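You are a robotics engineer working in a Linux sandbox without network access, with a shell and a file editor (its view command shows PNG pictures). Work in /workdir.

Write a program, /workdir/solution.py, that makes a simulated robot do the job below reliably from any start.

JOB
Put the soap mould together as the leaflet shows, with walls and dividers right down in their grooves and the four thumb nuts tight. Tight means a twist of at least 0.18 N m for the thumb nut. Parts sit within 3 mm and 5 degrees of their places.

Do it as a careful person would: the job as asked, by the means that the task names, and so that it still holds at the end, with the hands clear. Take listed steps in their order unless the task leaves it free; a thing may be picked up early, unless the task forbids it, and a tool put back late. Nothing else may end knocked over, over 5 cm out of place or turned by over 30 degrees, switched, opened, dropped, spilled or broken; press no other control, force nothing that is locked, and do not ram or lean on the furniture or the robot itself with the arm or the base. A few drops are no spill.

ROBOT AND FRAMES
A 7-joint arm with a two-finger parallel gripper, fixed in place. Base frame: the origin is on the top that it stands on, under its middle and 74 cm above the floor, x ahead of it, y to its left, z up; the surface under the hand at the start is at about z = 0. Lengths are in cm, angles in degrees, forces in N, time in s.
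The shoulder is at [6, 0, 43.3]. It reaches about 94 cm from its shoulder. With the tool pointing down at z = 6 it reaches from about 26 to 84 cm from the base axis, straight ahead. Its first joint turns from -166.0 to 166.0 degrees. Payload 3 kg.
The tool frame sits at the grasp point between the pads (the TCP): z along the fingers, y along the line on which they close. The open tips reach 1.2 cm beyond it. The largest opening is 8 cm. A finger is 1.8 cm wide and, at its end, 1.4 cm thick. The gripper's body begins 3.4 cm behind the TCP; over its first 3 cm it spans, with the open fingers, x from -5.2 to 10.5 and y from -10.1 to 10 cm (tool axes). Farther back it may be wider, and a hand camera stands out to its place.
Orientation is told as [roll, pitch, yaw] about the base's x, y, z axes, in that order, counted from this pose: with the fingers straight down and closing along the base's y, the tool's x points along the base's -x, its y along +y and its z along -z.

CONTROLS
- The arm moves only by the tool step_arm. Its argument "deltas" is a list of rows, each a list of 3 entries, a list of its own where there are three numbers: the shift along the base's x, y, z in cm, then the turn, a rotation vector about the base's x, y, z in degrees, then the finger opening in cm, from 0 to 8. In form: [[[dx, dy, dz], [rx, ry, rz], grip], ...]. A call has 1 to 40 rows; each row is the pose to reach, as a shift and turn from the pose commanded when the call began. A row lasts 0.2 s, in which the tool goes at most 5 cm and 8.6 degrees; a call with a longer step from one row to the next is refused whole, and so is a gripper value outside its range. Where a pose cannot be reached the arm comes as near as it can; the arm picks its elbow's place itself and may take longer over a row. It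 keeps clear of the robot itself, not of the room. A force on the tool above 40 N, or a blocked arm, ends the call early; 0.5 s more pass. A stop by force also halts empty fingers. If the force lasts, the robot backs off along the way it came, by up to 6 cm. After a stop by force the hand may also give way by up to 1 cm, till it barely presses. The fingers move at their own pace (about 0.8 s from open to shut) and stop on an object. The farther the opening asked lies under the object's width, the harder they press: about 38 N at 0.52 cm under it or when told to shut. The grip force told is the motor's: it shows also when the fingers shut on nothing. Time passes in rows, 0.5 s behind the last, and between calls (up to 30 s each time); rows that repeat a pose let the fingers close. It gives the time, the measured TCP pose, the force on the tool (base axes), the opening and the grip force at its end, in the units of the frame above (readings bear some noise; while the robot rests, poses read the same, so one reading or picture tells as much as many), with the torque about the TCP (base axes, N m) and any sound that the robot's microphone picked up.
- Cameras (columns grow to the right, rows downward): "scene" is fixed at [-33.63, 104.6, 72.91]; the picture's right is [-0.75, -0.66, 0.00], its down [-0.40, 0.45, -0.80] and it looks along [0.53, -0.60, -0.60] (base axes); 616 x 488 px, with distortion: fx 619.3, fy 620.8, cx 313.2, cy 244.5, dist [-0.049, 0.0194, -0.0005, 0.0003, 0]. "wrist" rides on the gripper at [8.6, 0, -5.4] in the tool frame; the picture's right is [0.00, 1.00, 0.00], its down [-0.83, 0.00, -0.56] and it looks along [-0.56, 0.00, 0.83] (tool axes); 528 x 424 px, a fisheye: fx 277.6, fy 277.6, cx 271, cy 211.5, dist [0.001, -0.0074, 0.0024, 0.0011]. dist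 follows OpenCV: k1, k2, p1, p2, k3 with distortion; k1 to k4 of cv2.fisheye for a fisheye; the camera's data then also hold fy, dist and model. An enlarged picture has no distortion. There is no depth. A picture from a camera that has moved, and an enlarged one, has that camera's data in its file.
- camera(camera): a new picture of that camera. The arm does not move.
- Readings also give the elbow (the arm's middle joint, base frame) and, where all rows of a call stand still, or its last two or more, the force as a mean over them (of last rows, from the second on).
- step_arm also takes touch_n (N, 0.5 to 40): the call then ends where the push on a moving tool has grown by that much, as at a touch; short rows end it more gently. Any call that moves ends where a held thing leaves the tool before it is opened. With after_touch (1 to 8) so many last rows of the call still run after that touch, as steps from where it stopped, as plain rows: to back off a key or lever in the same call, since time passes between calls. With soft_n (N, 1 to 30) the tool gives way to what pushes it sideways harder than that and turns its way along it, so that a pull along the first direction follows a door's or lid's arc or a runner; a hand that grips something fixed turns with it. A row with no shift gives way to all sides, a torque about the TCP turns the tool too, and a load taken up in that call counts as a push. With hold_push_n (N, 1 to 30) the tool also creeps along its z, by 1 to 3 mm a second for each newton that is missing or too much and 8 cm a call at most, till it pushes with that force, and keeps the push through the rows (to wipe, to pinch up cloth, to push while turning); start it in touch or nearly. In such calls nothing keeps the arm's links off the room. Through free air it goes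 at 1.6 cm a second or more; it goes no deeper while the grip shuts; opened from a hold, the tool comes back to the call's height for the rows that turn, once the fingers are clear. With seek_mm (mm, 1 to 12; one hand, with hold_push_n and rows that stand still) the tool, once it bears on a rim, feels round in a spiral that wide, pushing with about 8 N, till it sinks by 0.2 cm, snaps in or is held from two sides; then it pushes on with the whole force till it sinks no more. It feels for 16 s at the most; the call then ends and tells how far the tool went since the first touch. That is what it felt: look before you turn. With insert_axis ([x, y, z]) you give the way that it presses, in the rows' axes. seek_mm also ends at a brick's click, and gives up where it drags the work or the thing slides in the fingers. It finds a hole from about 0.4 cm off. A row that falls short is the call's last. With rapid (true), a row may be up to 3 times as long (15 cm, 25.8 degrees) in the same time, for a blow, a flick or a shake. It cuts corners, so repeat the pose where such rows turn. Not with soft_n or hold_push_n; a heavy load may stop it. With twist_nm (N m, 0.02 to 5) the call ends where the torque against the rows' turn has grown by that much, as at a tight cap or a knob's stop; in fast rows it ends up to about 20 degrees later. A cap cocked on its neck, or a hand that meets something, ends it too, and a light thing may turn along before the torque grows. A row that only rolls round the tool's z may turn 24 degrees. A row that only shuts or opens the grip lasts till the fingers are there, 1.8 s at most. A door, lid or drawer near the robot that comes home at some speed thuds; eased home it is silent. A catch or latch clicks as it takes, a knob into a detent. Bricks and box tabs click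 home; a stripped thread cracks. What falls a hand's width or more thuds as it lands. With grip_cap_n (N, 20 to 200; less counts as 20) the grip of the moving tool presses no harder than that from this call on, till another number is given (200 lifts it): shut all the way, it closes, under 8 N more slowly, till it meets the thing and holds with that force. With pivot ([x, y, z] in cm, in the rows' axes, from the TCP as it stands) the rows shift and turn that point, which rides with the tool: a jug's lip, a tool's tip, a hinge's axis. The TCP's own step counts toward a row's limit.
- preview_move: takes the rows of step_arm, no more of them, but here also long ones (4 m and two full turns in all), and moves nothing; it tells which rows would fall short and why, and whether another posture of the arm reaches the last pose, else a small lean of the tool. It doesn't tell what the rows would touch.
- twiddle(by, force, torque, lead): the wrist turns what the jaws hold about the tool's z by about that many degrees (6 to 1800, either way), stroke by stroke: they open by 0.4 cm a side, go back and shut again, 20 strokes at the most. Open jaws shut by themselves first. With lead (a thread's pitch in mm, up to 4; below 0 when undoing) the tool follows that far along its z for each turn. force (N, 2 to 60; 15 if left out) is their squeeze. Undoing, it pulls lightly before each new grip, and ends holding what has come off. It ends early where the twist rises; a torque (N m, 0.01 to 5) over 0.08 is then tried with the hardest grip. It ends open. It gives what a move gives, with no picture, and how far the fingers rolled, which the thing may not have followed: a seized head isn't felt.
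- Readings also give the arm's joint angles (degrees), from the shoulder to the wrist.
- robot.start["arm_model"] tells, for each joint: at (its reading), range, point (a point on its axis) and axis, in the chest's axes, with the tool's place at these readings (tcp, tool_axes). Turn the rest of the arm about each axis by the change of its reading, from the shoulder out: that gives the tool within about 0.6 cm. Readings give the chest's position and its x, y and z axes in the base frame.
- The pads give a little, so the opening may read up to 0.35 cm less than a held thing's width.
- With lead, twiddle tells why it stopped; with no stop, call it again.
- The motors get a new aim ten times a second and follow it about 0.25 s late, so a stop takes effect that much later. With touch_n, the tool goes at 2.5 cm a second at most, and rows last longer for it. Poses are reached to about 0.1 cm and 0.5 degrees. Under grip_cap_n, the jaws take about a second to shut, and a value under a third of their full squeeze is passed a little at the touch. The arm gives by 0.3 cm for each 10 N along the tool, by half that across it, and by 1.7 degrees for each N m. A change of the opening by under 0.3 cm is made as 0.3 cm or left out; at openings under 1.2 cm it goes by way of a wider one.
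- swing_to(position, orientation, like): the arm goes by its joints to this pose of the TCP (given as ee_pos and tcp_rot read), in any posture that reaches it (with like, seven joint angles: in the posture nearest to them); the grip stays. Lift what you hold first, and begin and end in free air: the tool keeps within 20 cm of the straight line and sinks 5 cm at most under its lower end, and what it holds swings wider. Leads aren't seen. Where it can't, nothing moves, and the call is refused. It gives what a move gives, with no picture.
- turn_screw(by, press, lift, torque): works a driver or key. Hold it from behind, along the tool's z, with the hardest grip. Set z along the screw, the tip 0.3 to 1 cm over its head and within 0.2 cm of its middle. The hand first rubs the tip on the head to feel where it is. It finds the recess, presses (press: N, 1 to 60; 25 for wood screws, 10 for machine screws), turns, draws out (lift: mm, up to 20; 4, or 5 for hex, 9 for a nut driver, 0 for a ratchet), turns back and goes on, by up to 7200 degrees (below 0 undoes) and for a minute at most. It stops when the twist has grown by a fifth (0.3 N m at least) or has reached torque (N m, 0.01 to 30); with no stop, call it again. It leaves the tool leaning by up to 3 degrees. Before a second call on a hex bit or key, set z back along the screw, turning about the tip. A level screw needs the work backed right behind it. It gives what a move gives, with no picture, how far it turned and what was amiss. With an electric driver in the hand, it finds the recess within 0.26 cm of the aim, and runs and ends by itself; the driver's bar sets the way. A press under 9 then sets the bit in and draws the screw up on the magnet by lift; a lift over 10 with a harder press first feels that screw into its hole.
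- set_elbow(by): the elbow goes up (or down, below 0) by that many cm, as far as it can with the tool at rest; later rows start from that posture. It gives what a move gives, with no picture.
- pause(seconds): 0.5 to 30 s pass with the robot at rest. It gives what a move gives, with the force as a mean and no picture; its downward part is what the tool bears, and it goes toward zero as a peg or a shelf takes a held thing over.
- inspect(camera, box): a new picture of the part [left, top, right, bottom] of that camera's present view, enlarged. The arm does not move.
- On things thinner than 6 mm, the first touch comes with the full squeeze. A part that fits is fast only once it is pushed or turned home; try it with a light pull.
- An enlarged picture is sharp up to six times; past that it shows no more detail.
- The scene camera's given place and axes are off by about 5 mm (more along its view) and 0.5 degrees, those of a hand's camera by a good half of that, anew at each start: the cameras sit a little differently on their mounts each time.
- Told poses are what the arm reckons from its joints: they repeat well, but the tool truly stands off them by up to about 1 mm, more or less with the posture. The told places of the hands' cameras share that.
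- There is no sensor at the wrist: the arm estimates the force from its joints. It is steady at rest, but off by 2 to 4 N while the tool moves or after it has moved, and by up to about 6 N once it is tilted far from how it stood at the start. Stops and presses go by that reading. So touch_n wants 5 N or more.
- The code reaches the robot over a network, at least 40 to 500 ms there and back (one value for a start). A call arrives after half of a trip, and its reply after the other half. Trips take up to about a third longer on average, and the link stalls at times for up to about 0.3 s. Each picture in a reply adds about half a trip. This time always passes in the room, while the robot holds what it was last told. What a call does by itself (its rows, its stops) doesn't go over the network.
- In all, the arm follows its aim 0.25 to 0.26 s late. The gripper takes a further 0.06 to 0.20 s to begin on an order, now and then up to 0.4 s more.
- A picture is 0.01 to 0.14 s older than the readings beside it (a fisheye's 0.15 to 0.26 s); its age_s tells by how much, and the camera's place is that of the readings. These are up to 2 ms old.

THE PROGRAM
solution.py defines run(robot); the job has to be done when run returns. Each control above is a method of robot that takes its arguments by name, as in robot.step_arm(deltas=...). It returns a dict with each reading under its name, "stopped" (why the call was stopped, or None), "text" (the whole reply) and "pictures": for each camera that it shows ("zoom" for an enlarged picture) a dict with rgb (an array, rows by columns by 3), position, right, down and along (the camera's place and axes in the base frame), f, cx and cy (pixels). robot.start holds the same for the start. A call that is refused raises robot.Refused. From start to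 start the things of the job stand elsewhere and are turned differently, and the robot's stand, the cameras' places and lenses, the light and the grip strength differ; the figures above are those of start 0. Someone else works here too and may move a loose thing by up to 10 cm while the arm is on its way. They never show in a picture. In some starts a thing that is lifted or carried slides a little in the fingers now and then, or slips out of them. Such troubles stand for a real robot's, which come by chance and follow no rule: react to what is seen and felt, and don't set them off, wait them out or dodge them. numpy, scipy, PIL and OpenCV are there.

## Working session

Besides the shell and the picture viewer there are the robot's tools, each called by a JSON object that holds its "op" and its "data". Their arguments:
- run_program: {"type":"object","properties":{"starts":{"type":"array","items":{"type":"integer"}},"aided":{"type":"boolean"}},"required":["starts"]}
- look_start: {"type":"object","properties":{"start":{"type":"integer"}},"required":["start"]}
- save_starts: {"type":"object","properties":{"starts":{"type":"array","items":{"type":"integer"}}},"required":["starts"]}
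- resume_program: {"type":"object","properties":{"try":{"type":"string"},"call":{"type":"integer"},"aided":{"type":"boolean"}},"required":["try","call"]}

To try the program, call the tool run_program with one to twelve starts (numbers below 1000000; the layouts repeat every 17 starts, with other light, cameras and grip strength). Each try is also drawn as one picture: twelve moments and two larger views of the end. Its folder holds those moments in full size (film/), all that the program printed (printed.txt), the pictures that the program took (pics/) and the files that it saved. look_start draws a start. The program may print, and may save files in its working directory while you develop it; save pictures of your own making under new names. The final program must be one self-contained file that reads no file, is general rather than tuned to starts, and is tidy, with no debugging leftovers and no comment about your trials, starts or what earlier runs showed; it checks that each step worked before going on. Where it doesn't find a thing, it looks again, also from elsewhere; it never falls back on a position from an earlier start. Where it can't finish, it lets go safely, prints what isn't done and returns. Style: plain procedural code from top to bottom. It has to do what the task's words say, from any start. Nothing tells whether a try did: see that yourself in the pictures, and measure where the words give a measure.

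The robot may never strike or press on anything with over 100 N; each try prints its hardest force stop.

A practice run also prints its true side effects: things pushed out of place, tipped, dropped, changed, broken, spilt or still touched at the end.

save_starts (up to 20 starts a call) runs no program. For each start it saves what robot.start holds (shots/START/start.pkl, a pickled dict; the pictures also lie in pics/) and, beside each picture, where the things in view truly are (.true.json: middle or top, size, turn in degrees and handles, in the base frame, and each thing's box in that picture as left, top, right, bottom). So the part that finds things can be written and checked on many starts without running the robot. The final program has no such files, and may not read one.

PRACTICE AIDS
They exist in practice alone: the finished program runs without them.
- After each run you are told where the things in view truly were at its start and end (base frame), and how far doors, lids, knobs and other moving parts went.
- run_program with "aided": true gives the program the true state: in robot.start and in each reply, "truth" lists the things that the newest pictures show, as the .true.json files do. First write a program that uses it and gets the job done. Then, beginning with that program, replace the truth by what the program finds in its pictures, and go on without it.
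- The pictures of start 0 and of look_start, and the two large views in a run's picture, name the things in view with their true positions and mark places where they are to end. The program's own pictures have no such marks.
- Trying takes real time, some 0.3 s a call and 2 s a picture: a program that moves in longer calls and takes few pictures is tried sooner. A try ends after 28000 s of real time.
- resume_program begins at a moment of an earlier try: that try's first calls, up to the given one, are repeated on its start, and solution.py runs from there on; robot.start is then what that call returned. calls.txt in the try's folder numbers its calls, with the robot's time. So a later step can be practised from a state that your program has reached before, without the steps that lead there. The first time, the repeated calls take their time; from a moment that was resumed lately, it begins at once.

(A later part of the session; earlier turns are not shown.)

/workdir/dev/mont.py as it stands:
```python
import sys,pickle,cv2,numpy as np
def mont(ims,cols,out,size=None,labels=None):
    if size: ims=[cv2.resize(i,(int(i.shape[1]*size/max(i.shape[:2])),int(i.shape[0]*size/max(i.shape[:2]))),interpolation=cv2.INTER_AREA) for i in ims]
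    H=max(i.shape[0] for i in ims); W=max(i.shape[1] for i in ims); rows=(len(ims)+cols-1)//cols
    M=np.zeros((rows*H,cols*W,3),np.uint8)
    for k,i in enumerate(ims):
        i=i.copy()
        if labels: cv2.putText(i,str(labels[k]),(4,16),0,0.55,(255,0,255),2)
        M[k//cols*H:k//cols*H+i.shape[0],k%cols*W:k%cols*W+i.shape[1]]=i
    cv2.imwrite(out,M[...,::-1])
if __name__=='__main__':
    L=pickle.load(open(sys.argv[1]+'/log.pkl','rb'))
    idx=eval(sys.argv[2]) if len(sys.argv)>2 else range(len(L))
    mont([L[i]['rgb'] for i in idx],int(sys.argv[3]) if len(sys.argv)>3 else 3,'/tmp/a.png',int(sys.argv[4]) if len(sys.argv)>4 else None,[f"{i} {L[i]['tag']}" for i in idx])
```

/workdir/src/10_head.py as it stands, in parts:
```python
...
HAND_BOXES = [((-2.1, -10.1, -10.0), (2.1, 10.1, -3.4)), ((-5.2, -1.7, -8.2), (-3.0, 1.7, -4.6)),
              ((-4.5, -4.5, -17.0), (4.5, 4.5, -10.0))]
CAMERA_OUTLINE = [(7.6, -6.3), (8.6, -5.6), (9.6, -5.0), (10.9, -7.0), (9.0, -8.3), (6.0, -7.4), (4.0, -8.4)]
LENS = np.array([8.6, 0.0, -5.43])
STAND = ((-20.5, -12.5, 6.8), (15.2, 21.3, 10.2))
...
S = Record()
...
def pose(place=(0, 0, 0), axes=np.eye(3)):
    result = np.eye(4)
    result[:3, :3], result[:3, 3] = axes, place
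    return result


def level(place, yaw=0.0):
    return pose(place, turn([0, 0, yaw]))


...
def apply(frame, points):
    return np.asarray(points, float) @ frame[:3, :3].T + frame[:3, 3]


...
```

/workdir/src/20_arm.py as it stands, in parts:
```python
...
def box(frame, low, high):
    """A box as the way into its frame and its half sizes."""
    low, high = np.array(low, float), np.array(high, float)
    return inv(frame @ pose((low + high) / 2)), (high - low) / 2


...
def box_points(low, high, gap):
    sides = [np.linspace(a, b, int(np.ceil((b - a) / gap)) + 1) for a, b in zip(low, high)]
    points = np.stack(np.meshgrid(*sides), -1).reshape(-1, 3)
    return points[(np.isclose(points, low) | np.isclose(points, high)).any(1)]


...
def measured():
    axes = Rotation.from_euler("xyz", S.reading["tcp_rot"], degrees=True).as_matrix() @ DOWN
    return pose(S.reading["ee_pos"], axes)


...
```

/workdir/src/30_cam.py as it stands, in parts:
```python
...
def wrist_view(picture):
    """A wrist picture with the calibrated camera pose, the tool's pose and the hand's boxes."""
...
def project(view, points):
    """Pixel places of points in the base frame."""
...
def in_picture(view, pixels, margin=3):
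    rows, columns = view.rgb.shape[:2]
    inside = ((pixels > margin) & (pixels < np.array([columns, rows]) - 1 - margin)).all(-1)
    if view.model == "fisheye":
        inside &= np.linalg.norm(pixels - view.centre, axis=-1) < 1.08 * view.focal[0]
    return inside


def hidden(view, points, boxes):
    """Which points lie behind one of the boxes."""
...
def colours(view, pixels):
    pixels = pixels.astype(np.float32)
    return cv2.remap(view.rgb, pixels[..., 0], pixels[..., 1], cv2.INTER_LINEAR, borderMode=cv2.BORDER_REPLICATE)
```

{"op": "run_program", "data": {"starts": [1,0,2,3,4,5,7,8], "aided": true}}

```text
start 1: the program ran to its end; ended at 189 s after 136 calls; force stops 0; side effects: none; picture: runs/012_start1/film.png
truly, at the start (base frame, cm): side wall middle [33.5, 50.0, 3.5], turned 180.0 degrees; end wall middle [34.5, 56.0, 3.5], turned 180.0 degrees; clamp bar middle [37.1, 69.4, 1.8], turned 69.0 degrees; side wall middle [33.5, 12.0, 3.5], turned 0.0 degrees; end wall middle [34.5, 6.0, 3.5], turned 0.0 degrees; clamp bar middle [27.5, -8.2, 1.8], turned -46.0 degrees; long divider middle [34.5, 61.5, 3.4], turned 0.0 degrees; short divider middle [34.5, 0.5, 3.4], turned 0.0 degrees; thumb nut middle [13.7, 46.7, 1.2], turned -172.0 degrees; thumb nut middle [10.7, 33.6, 1.2], turned 2.0 degrees; thumb nut middle [14.0, 28.1, 1.2], turned -1.0 degrees; thumb nut middle [9.9, 22.3, 1.2], turned -178.0 degrees; mould base middle [34.5, 31.0, 5.4], turned -90.0 degrees; mould work board middle [31.5, 31.0, 1.2], turned -90.0 degrees; soap mould leaflet middle [58.5, 31.0, 13.3], turned -90.0 degrees
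truly, at the end (base frame, cm): side wall middle [41.4, 31.0, 5.5], turned 90.0 degrees; end wall middle [34.6, 40.6, 5.5], turned 180.0 degrees; clamp bar middle [37.1, 69.4, 1.8], turned 69.0 degrees; side wall middle [27.7, 31.0, 5.5], turned -90.0 degrees; end wall middle [34.5, 21.4, 5.5], turned 0.0 degrees; clamp bar middle [27.5, -8.2, 1.8], turned -46.0 degrees; long divider middle [34.6, 31.0, 5.4], turned 90.0 degrees; short divider middle [34.6, 31.0, 5.4], turned 0.0 degrees; thumb nut middle [13.7, 46.7, 1.2], turned -172.0 degrees; thumb nut middle [10.7, 33.6, 1.2], turned 2.0 degrees; thumb nut middle [14.0, 28.1, 1.2], turned -1.0 degrees; thumb nut middle [9.9, 22.3, 1.2], turned -178.0 degrees; mould base middle [34.5, 31.0, 5.4], turned -90.0 degrees; mould work board middle [31.5, 31.0, 1.2], turned -90.0 degrees; soap mould leaflet middle [58.5, 31.0, 13.3], turned -90.0 degrees
  inhand l3 80.8 end wall [ 0.    0.   -2.15] 0 1.1
  inhand lifted 83.0 end wall [ 0.    0.   -2.15] 1 1.1
  inhand swung 86.4 end wall [ 0.    0.   -2.15] 1 1.1
  inhand hover 88.0 end wall [ 0.    0.   -2.15] 0 1.1
  inhand in 92.8 end wall [ 0.1  0.  -2.1] 0 1.1

start 0: the program ran to its end; ended at 186 s after 136 calls; force stops 0; side effects: none; picture: runs/012_start0/film.png
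truly, at the start (base frame, cm): side wall middle [33.5, 60.0, 3.5], turned -180.0 degrees; end wall middle [34.5, 66.0, 3.5], turned -180.0 degrees; clamp bar middle [29.3, 78.0, 1.8], turned -69.0 degrees; side wall middle [33.5, 22.0, 3.5], turned 0.0 degrees; end wall middle [34.5, 16.0, 3.5], turned 0.0 degrees; clamp bar middle [39.0, -2.8, 1.4], turned 19.0 degrees; long divider middle [34.5, 71.5, 3.4], turned 0.0 degrees; short divider middle [34.5, 10.5, 3.4], turned 0.0 degrees; thumb nut middle [12.9, 56.8, 1.2], turned -50.0 degrees; thumb nut middle [9.7, 42.3, 1.2], turned -34.0 degrees; thumb nut middle [10.3, 35.1, 1.2], turned -129.0 degrees; thumb nut middle [9.7, 30.0, 1.2], turned -67.0 degrees; soap mould leaflet middle [59.2, 39.8, 13.3], turned -90.0 degrees; mould base middle [34.5, 41.0, 5.4], turned -90.0 degrees; mould work board middle [31.5, 41.0, 1.2], turned -90.0 degrees
truly, at the end (base frame, cm): side wall middle [41.3, 41.1, 5.5], turned 90.0 degrees; end wall middle [34.5, 50.7, 5.5], turned -180.0 degrees; clamp bar middle [29.3, 78.0, 1.8], turned -69.0 degrees; side wall middle [27.7, 41.0, 5.5], turned -90.0 degrees; end wall middle [34.5, 31.5, 5.5], turned 0.0 degrees; clamp bar middle [39.0, -2.8, 1.4], turned 18.0 degrees; long divider middle [34.5, 41.0, 5.4], turned 90.0 degrees; short divider middle [34.5, 41.0, 5.4], turned 0.0 degrees; thumb nut middle [12.9, 56.8, 1.2], turned -50.0 degrees; thumb nut middle [9.7, 42.3, 1.2], turned -34.0 degrees; thumb nut middle [10.3, 35.1, 1.2], turned -129.0 degrees; thumb nut middle [9.7, 30.0, 1.2], turned -67.0 degrees; mould base middle [34.5, 41.0, 5.4], turned -90.0 degrees; mould work board middle [31.5, 41.0, 1.2], turned -90.0 degrees; soap mould leaflet middle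 [59.2, 39.8, 13.3], turned -90.0 degrees

start 2: the program ran to its end; ended at 198 s after 136 calls; force stops 0; side effects: none; picture: runs/012_start2/film.png
truly, at the start (base frame, cm): side wall middle [33.5, 60.0, 3.5], turned -180.0 degrees; end wall middle [34.5, 66.0, 3.5], turned -180.0 degrees; clamp bar middle [29.0, 76.2, 1.8], turned -95.0 degrees; side wall middle [33.5, 22.0, 3.5], turned 0.0 degrees; end wall middle [34.5, 16.0, 3.5], turned 0.0 degrees; clamp bar middle [37.7, -4.5, 0.6], turned -93.0 degrees; long divider middle [34.5, 71.5, 3.4], turned 0.0 degrees; short divider middle [34.5, 10.5, 3.4], turned 0.0 degrees; thumb nut middle [16.9, 48.4, 2.4], turned 0.0 degrees; thumb nut middle [11.6, 46.7, 1.2], turned -133.0 degrees; thumb nut middle [13.8, 39.8, 1.2], turned 68.0 degrees; thumb nut middle [11.1, 27.4, 1.2], turned 51.0 degrees; mould base middle [34.5, 41.0, 5.4], turned -90.0 degrees; mould work board middle [31.5, 41.0, 1.2], turned -90.0 degrees; soap mould leaflet middle [59.2, 44.0, 13.3], turned -89.0 degrees
truly, at the end (base frame, cm): side wall middle [41.3, 41.0, 5.5], turned 90.0 degrees; end wall middle [34.5, 50.6, 5.5], turned 180.0 degrees; clamp bar middle [29.0, 76.2, 1.8], turned -95.0 degrees; side wall middle [27.7, 41.0, 5.5], turned -90.0 degrees; end wall middle [34.5, 31.4, 5.5], turned 0.0 degrees; clamp bar middle [37.7, -4.5, 0.6], turned -93.0 degrees; long divider middle [34.5, 41.0, 5.4], turned 90.0 degrees; short divider middle [34.5, 41.1, 5.4], turned 0.0 degrees; thumb nut middle [16.9, 48.4, 2.4], turned 0.0 degrees; thumb nut middle [11.6, 46.7, 1.2], turned -133.0 degrees; thumb nut middle [13.8, 39.8, 1.2], turned 68.0 degrees; thumb nut middle [11.1, 27.4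, 1.2], turned 51.0 degrees; mould base middle [34.5, 41.0, 5.4], turned -90.0 degrees; mould work board middle [31.5, 41.0, 1.2], turned -90.0 degrees; soap mould leaflet middle [59.2, 44.0, 13.3], turned -89.0 degrees

start 3: the program ran to its end; ended at 175 s after 136 calls; force stops 0; side effects: none; picture: runs/012_start3/film.png
truly, at the start (base frame, cm): side wall middle [33.5, 55.0, 3.5], turned -180.0 degrees; end wall middle [34.5, 61.0, 3.5], turned -180.0 degrees; clamp bar middle [31.7, 76.5, 1.7], turned -71.0 degrees; side wall middle [33.5, 17.0, 3.5], turned 0.0 degrees; end wall middle [34.5, 11.0, 3.5], turned 0.0 degrees; clamp bar middle [39.8, -1.4, 1.8], turned -91.0 degrees; long divider middle [34.5, 66.5, 3.4], turned 0.0 degrees; short divider middle [34.5, 5.5, 3.4], turned 0.0 degrees; thumb nut middle [19.0, 43.7, 2.4], turned -21.0 degrees; thumb nut middle [19.0, 39.5, 2.4], turned -90.0 degrees; thumb nut middle [18.1, 34.0, 2.4], turned 160.0 degrees; thumb nut middle [11.4, 32.2, 1.2], turned -139.0 degrees; mould base middle [34.5, 36.0, 5.4], turned -90.0 degrees; mould work board middle [31.5, 36.0, 1.2], turned -90.0 degrees; soap mould leaflet middle [58.5, 36.0, 13.3], turned -90.0 degrees
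truly, at the end (base frame, cm): side wall middle [41.3, 36.0, 5.5], turned 90.0 degrees; end wall middle [34.5, 45.6, 5.5], turned 180.0 degrees; clamp bar middle [31.7, 76.5, 1.7], turned -71.0 degrees; side wall middle [27.7, 36.0, 5.5], turned -90.0 degrees; end wall middle [34.5, 26.3, 5.5], turned 0.0 degrees; clamp bar middle [39.8, -1.4, 1.8], turned -91.0 degrees; long divider middle [34.5, 35.9, 5.4], turned 90.0 degrees; short divider middle [34.6, 36.0, 5.4], turned 0.0 degrees; thumb nut middle [19.0, 43.7, 2.4], turned -21.0 degrees; thumb nut middle [19.0, 39.5, 2.4], turned -90.0 degrees; thumb nut middle [18.1, 34.0, 2.4], turned 160.0 degrees; thumb nut middle [11.4, 32.2, 1.2], turned -139.0 degrees; mould base middle [34.5, 36.0, 5.4], turned -90.0 degrees; mould work board middle [31.5, 36.0, 1.2], turned -90.0 degrees; soap mould leaflet middle [58.5, 36.0, 13.3], turned -90.0 degrees

start 4: the program ran to its end; ended at 173 s after 136 calls; force stops 0; side effects: none; picture: runs/012_start4/film.png
truly, at the start (base frame, cm): side wall middle [33.5, 55.0, 3.5], turned -180.0 degrees; end wall middle [34.5, 61.0, 3.5], turned -180.0 degrees; clamp bar middle [32.9, 75.4, 1.8], turned -115.0 degrees; side wall middle [33.5, 17.0, 3.5], turned 0.0 degrees; end wall middle [34.5, 11.0, 3.5], turned 0.0 degrees; clamp bar middle [34.4, -5.2, 1.3], turned -90.0 degrees; long divider middle [34.5, 66.5, 3.4], turned 0.0 degrees; short divider middle [34.5, 5.5, 3.4], turned 0.0 degrees; thumb nut middle [12.7, 48.1, 1.2], turned 57.0 degrees; thumb nut middle [21.8, 42.0, 2.4], turned -63.0 degrees; thumb nut middle [12.0, 34.0, 1.2], turned -110.0 degrees; thumb nut middle [19.0, 25.5, 2.4], turned -90.0 degrees; soap mould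 leaflet middle [58.7, 36.8, 13.3], turned -90.0 degrees; mould base middle [34.5, 36.0, 5.4], turned -90.0 degrees; mould work board middle [31.5, 36.0, 1.2], turned -90.0 degrees
truly, at the end (base frame, cm): side wall middle [41.3, 36.1, 5.5], turned 90.0 degrees; end wall middle [34.5, 45.7, 5.5], turned 180.0 degrees; clamp bar middle [32.9, 75.4, 1.8], turned -115.0 degrees; side wall middle [27.7, 36.1, 5.5], turned -90.0 degrees; end wall middle [34.5, 26.5, 5.5], turned 0.0 degrees; clamp bar middle [34.4, -5.2, 1.2], turned -90.0 degrees; long divider middle [34.5, 36.1, 5.4], turned 90.0 degrees; short divider middle [34.5, 36.1, 5.4], turned 0.0 degrees; thumb nut middle [12.7, 48.1, 1.2], turned 57.0 degrees; thumb nut middle [21.8, 42.0, 2.4], turned -63.0 degrees; thumb nut middle [12.0, 34.0, 1.2], turned -110.0 degrees; thumb nut middle [19.0, 25.5, 2.4], turned -90.0 degrees; mould base middle [34.5, 36.0, 5.4], turned -90.0 degrees; mould work board middle [31.5, 36.0, 1.2], turned -90.0 degrees; soap mould leaflet middle [58.7, 36.8, 13.3], turned -90.0 degrees

start 5: the program ran to its end; ended at 143 s after 127 calls; force stops 0; side effects: none; picture: runs/012_start5/film.png
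truly, at the start (base frame, cm): side wall middle [33.5, 60.0, 3.5], turned -180.0 degrees; end wall middle [34.5, 66.0, 3.5], turned -180.0 degrees; clamp bar middle [36.5, 77.5, 1.8], turned -90.0 degrees; side wall middle [33.5, 22.0, 3.5], turned 0.0 degrees; end wall middle [34.5, 16.0, 3.5], turned 0.0 degrees; clamp bar middle [36.2, -0.5, 1.4], turned -104.0 degrees; long divider middle [34.5, 71.5, 3.4], turned 0.0 degrees; short divider middle [34.5, 10.5, 3.4], turned 0.0 degrees; thumb nut middle [16.5, 53.6, 2.4], turned -174.0 degrees; thumb nut middle [21.6, 49.9, 2.4], turned 174.0 degrees; thumb nut middle [13.6, 33.0, 1.2], turned -152.0 degrees; thumb nut middle [11.8, 26.7, 1.2], turned -175.0 degrees; mould work board middle [31.5, 41.0, 1.2], turned -90.0 degrees; mould base middle [34.5, 41.0, 5.4], turned -90.0 degrees
truly, at the end (base frame, cm): side wall middle [41.3, 41.0, 5.5], turned 90.0 degrees; end wall middle [34.5, 50.6, 5.5], turned -180.0 degrees; clamp bar middle [36.5, 77.5, 1.8], turned -90.0 degrees; side wall middle [33.5, 22.0, 3.5], turned 0.0 degrees; end wall middle [34.5, 31.2, 5.5], turned 2.0 degrees; clamp bar middle [36.2, -0.5, 1.4], turned -104.0 degrees; long divider middle [34.5, 40.7, 7.6], turned 90.0 degrees; short divider middle [34.5, 41.0, 8.7], turned 1.0 degrees; thumb nut middle [16.5, 53.6, 2.4], turned -174.0 degrees; thumb nut middle [21.6, 49.9, 2.4], turned 174.0 degrees; thumb nut middle [13.6, 33.0, 1.2], turned -152.0 degrees; thumb nut middle [11.8, 26.7, 1.2], turned -175.0 degrees; mould base middle [34.5, 41.0, 5.4], turned -90.0 degrees; mould work board middle [31.5, 41.0, 1.2], turned -90.0 degrees; soap mould leaflet middle [58.5, 41.0, 13.3], turned -90.0 degrees
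  moved over 6.7 soap mould leaflet [58.5, 41.0, 13.3] -90.0 0
  inhand l3 41.0 side wall [ 0.    0.   -2.91] 0 0.0
  inhand lifted 42.7 side wall [  0.     0.   -11.95] 0 0.0
  inhand l3 107.5 long divider [-0.2  0.  -2.1] 5 0.32
  inhand lifted 109.1 long divider [-0.2  0.  -2.1] 5 0.3
  inhand swung 113.5 long divider [-0.1 -0.2 -2.1] 6 0.3
  inhand hover 114.6 long divider [ 0.  -0.2 -2.1] 6 0.3
  inhand in 117.0 long divider [ 0.   -0.3  -2.11] 11 0.3
  moved after 119.3 long divider [34.5, 40.7, 7.6] 90.0 14
  moved after 143.2 short divider [34.5, 41.0, 8.7] 1.0 6

start 7: the program ran to its end; ended at 180 s after 136 calls; force stops 0; side effects: none; picture: runs/012_start7/film.png
truly, at the start (base frame, cm): side wall middle [33.5, 60.0, 3.5], turned 180.0 degrees; end wall middle [34.5, 66.0, 3.5], turned 180.0 degrees; clamp bar middle [36.5, 77.5, 1.8], turned -90.0 degrees; side wall middle [33.5, 22.0, 3.5], turned 0.0 degrees; end wall middle [34.5, 16.0, 3.5], turned 0.0 degrees; clamp bar middle [37.9, 0.1, 1.5], turned -81.0 degrees; long divider middle [34.5, 71.5, 3.4], turned 0.0 degrees; short divider middle [34.5, 10.5, 3.4], turned 0.0 degrees; thumb nut middle [17.7, 55.6, 2.4], turned -10.0 degrees; thumb nut middle [9.6, 47.8, 1.2], turned -87.0 degrees; thumb nut middle [15.5, 38.1, 2.4], turned 10.0 degrees; thumb nut middle [12.7, 30.5, 1.2], turned -77.0 degrees
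truly, at the end (base frame, cm): side wall middle [41.4, 41.0, 5.5], turned 90.0 degrees; end wall middle [34.6, 50.6, 5.5], turned -180.0 degrees; clamp bar middle [36.5, 77.5, 1.8], turned -90.0 degrees; side wall middle [27.7, 41.0, 5.5], turned -90.0 degrees; end wall middle [34.6, 31.3, 5.5], turned 0.0 degrees; clamp bar middle [37.9, 0.1, 1.5], turned -81.0 degrees; long divider middle [34.6, 41.0, 5.4], turned 90.0 degrees; short divider middle [34.6, 41.0, 5.4], turned 0.0 degrees; thumb nut middle [17.7, 55.6, 2.4], turned -10.0 degrees; thumb nut middle [9.6, 47.8, 1.2], turned -87.0 degrees; thumb nut middle [15.5, 38.1, 2.4], turned 10.0 degrees; thumb nut middle [12.7, 30.5, 1.2], turned -77.0 degrees; mould base middle [34.5, 41.0, 5.4], turned -90.0 degrees; mould work board middle [31.5, 41.0, 1.2], turned -90.0 degrees; soap mould leaflet middle [59.1, 44.2, 13.3], turned -91.0 degrees
  moved over 7.0 mould base [34.5, 41.0, 5.4] -90.0 0
  moved over 7.0 mould work board [31.5, 41.0, 1.2] -90.0 0
  moved over 7.0 soap mould leaflet [59.1, 44.2, 13.3] -91.0 0
  inhand in 148.8 long divider [ 0.2  -0.1  -0.04] 0 0.37

start 8: the program ran to its end; ended at 176 s after 127 calls; force stops 0; side effects: none; picture: runs/012_start8/film.png
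truly, at the start (base frame, cm): side wall middle [33.5, 55.0, 3.5], turned 180.0 degrees; end wall middle [34.5, 61.0, 3.5], turned 180.0 degrees; clamp bar middle [39.0, 76.9, 1.7], turned -4.0 degrees; side wall middle [33.5, 17.0, 3.5], turned 0.0 degrees; end wall middle [34.5, 11.0, 3.5], turned 0.0 degrees; clamp bar middle [31.7, -9.8, 0.6], turned -111.0 degrees; long divider middle [34.5, 66.5, 3.4], turned 0.0 degrees; short divider middle [34.5, 5.5, 3.4], turned 0.0 degrees; thumb nut middle [21.7, 43.5, 2.4], turned -134.0 degrees; thumb nut middle [13.2, 37.3, 1.2], turned 27.0 degrees; thumb nut middle [9.0, 30.2, 1.2], turned 142.0 degrees; thumb nut middle [14.0, 25.6, 1.2], turned 157.0 degrees; mould work board middle [31.5, 36.0, 1.2], turned -90.0 degrees; mould base middle [34.5, 36.0, 5.4], turned -90.0 degrees
truly, at the end (base frame, cm): side wall middle [41.3, 36.0, 5.5], turned 90.0 degrees; end wall middle [34.5, 45.6, 5.5], turned -180.0 degrees; clamp bar middle [39.0, 76.9, 1.7], turned -4.0 degrees; side wall middle [33.5, 16.9, 3.5], turned 0.0 degrees; end wall middle [34.5, 26.4, 5.5], turned 0.0 degrees; clamp bar middle [31.7, -9.8, 0.6], turned -111.0 degrees; long divider middle [34.5, 36.0, 5.4], turned 90.0 degrees; short divider middle [34.5, 36.1, 5.4], turned 0.0 degrees; thumb nut middle [21.7, 43.5, 2.4], turned -134.0 degrees; thumb nut middle [13.2, 37.3, 1.2], turned 27.0 degrees; thumb nut middle [9.0, 30.2, 1.2], turned 142.0 degrees; thumb nut middle [14.0, 25.6, 1.2], turned 157.0 degrees; mould base middle [34.5, 36.0, 5.4], turned -90.0 degrees; mould work board middle [31.5, 36.0, 1.2], turned -90.0 degrees; soap mould leaflet middle [59.0, 37.4, 13.3], turned -90.0 degrees
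  moved over 6.9 soap mould leaflet [59.0, 37.4, 13.3] -90.0 0
  inhand l3 47.9 side wall [ 0.   -0.1  -2.95] 0 0.0
  inhand lifted 50.1 side wall [  0.    -0.1  -11.95] 0 0.0
```

```bash
cd /workdir && cat > dev/off.py <<'E'
import sys,glob,pickle,time
sys.path.insert(0,'/workdir/dev')
for f in sorted(glob.glob('/workdir/src/*.py')): exec(compile(open(f).read(),f,'exec'))
from mont import mont
np.set_printoptions(precision=2,suppress=True,legacy='1.25',linewidth=170)
def offline(start=0):
    st=pickle.load(open(f'/workdir/shots/{start}/start.pkl','rb'))
    S.reading,S.chest,S.model=st,np.array(st['chest position']),st['arm_model']
    S.aim,S.opening,S.held=measured(),8.0,None
    S.body_points=np.vstack([box_points(a,b,1.4) for a,b in HAND_BOXES]+[[(x,y,z) for x,z in CAMERA_OUTLINE for y in(-1.4,0,1.4)]])
    S.fixtures,S.loose,S.fitted=[box(pose(),*STAND)],[],[]
    S.lens_error=pose(); S.mount=pose(LENS,np.array([[0,1,0],[-.8273,0,-.5618],[-.5618,0,.8273]]).T); S.mount[:3,:3]=Rotation.from_matrix(S.mount[:3,:3]).as_matrix()
    S.balance=np.ones(3,np.float32)
    return st
def load(d): return pickle.load(open(f'/workdir/runs/{d}/log.pkl','rb'))
def vw(p):
    S.reading=p['rep']; return wrist_view(p)
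E
cat > dev/t5.py <<'E'
exec(open('/workdir/dev/off.py').read())
offline()
for s in (1,3,6,10,14,15):
    L=load(f'010_start{s}'); out={}
    for p in L:
        v=vw(p)
        for t in p['truth']:
            if t['tilt']>1 or t['name'] in('soap mould leaflet',): continue
            F=level([*t['centre'][:2],t['foot_top_z'][1]],t['yaw']); a,b,_=t['size']
            if t['name']=='mould base': F[2,3]=3.2
            if t['name']=='mould work board': F=F@pose([0,-14.5,-1.2]); a,b=70,3
            P=apply(F,np.random.uniform(-1,1,(1,300,3))*[max(a/2-1,.3),max(b/2-.7,.01),0]); px=project(v,P)
            ok=in_picture(v,px)&~hidden(v,P,v.hand)&(np.linalg.norm(P-v.pose[:3,3],axis=-1)<38)
            out.setdefault(t['name'],[]).append(colours(v,px)[ok])
    print(s)
    for k,c in sorted(out.items()):
        c=np.vstack(c)
        if len(c)<20 or k in('end wall','short divider'): continue
        c=c[np.argsort(c.sum(1))]; n=len(c)
        print('  ',k.ljust(18),*[np.median(c[int(n*a):int(n*b)],0).astype(int) for a,b in((.03,.13),(.25,.35),(.5,.6),(.8,.95))])
E
python3 dev/t5.py
```

```text
1
   clamp bar          [20  6  2] [28 10  4] [32 13  5] [60 33 21]
   long divider       [13 13 12] [25 25 22] [37 64 85] [ 93 148 190]
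   mould base         [145 137 114] [156 148 124] [221 219 209] [253 252 243]
   mould work board   [49 32 12] [57 39 18] [67 46 23] [143 110  69]
   side wall          [91 63 28] [171 137  85] [225 196 132] [240 211 149]
   thumb nut          [2 1 1] [7 6 4] [9 8 6] [36 35 33]
3
   clamp bar          [22  6  2] [24  7  3] [25  9  3] [29 11  4]
   long divider       [23 46 60] [32 59 76] [ 69 129 174] [ 98 155 198]
   mould base         [133 124 101] [145 136 111] [226 223 212] [250 247 234]
   mould work board   [6 4 2] [35 22  7] [53 35 14] [104  77  47]
   side wall          [107  76  37] [195 160 100] [215 179 113] [235 199 129]
   thumb nut          [4 4 2] [6 5 3] [8 7 5] [23 21 17]
6
   clamp bar          [14  3  0] [19  5  2] [45 20  9] [61 33 20]
   long divider       [6 3 1] [30 23 11] [63 60 54] [77 72 65]
   mould base         [108  98  76] [169 161 140] [203 199 185] [214 209 196]
   mould work board   [19  8  2] [40 24  8] [107  78  47] [128  95  58]
   side wall          [70 48 21] [107  77  40] [178 146  89] [196 166 104]
   thumb nut          [3 2 1] [19 15 10] [34 31 26] [68 66 56]
10
   clamp bar          [15  3  0] [20  5  1] [23  6  2] [28 10  5]
   long divider       [12 18 20] [24 27 27] [ 72 122 163] [ 91 141 180]
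   mould base         [132 119  95] [144 130 104] [226 216 201] [252 240 224]
   mould work board   [39 23  7] [48 30 11] [64 42 20] [123  89  53]
   side wall          [111  78  38] [201 161  98] [219 178 112] [230 190 121]
   thumb nut          [3 2 1] [6 5 4] [14 12  9] [39 35 32]
14
   clamp bar          [13  3  0] [16  5  3] [20  8  3] [27 11  6]
   long divider       [15 31 42] [21 41 54] [ 53 100 136] [ 67 117 155]
   mould base         [118 120  99] [128 131 109] [196 207 197] [228 244 239]
   mould work board   [31 22  9] [44 32 12] [68 53 28] [130 108  69]
   side wall          [104  81  42] [192 174 112] [202 187 124] [217 202 137]
   thumb nut          [18 19 16] [20 21 18] [23 24 21] [38 39 37]
15
   clamp bar          [15  4  1] [18  5  2] [20  7  3] [25  9  4]
   long divider       [16 27 35] [16 31 43] [24 39 50] [36 66 93]
   mould base         [111 102  85] [120 111  93] [202 195 185] [224 217 207]
   mould work board   [16 10  3] [44 28 10] [76 54 31] [119  89  57]
   side wall          [102  72  36] [179 143  90] [192 154  96] [206 170 111]
   thumb nut          [4 3 2] [7 5 4] [12 10  8] [36 33 32]
```

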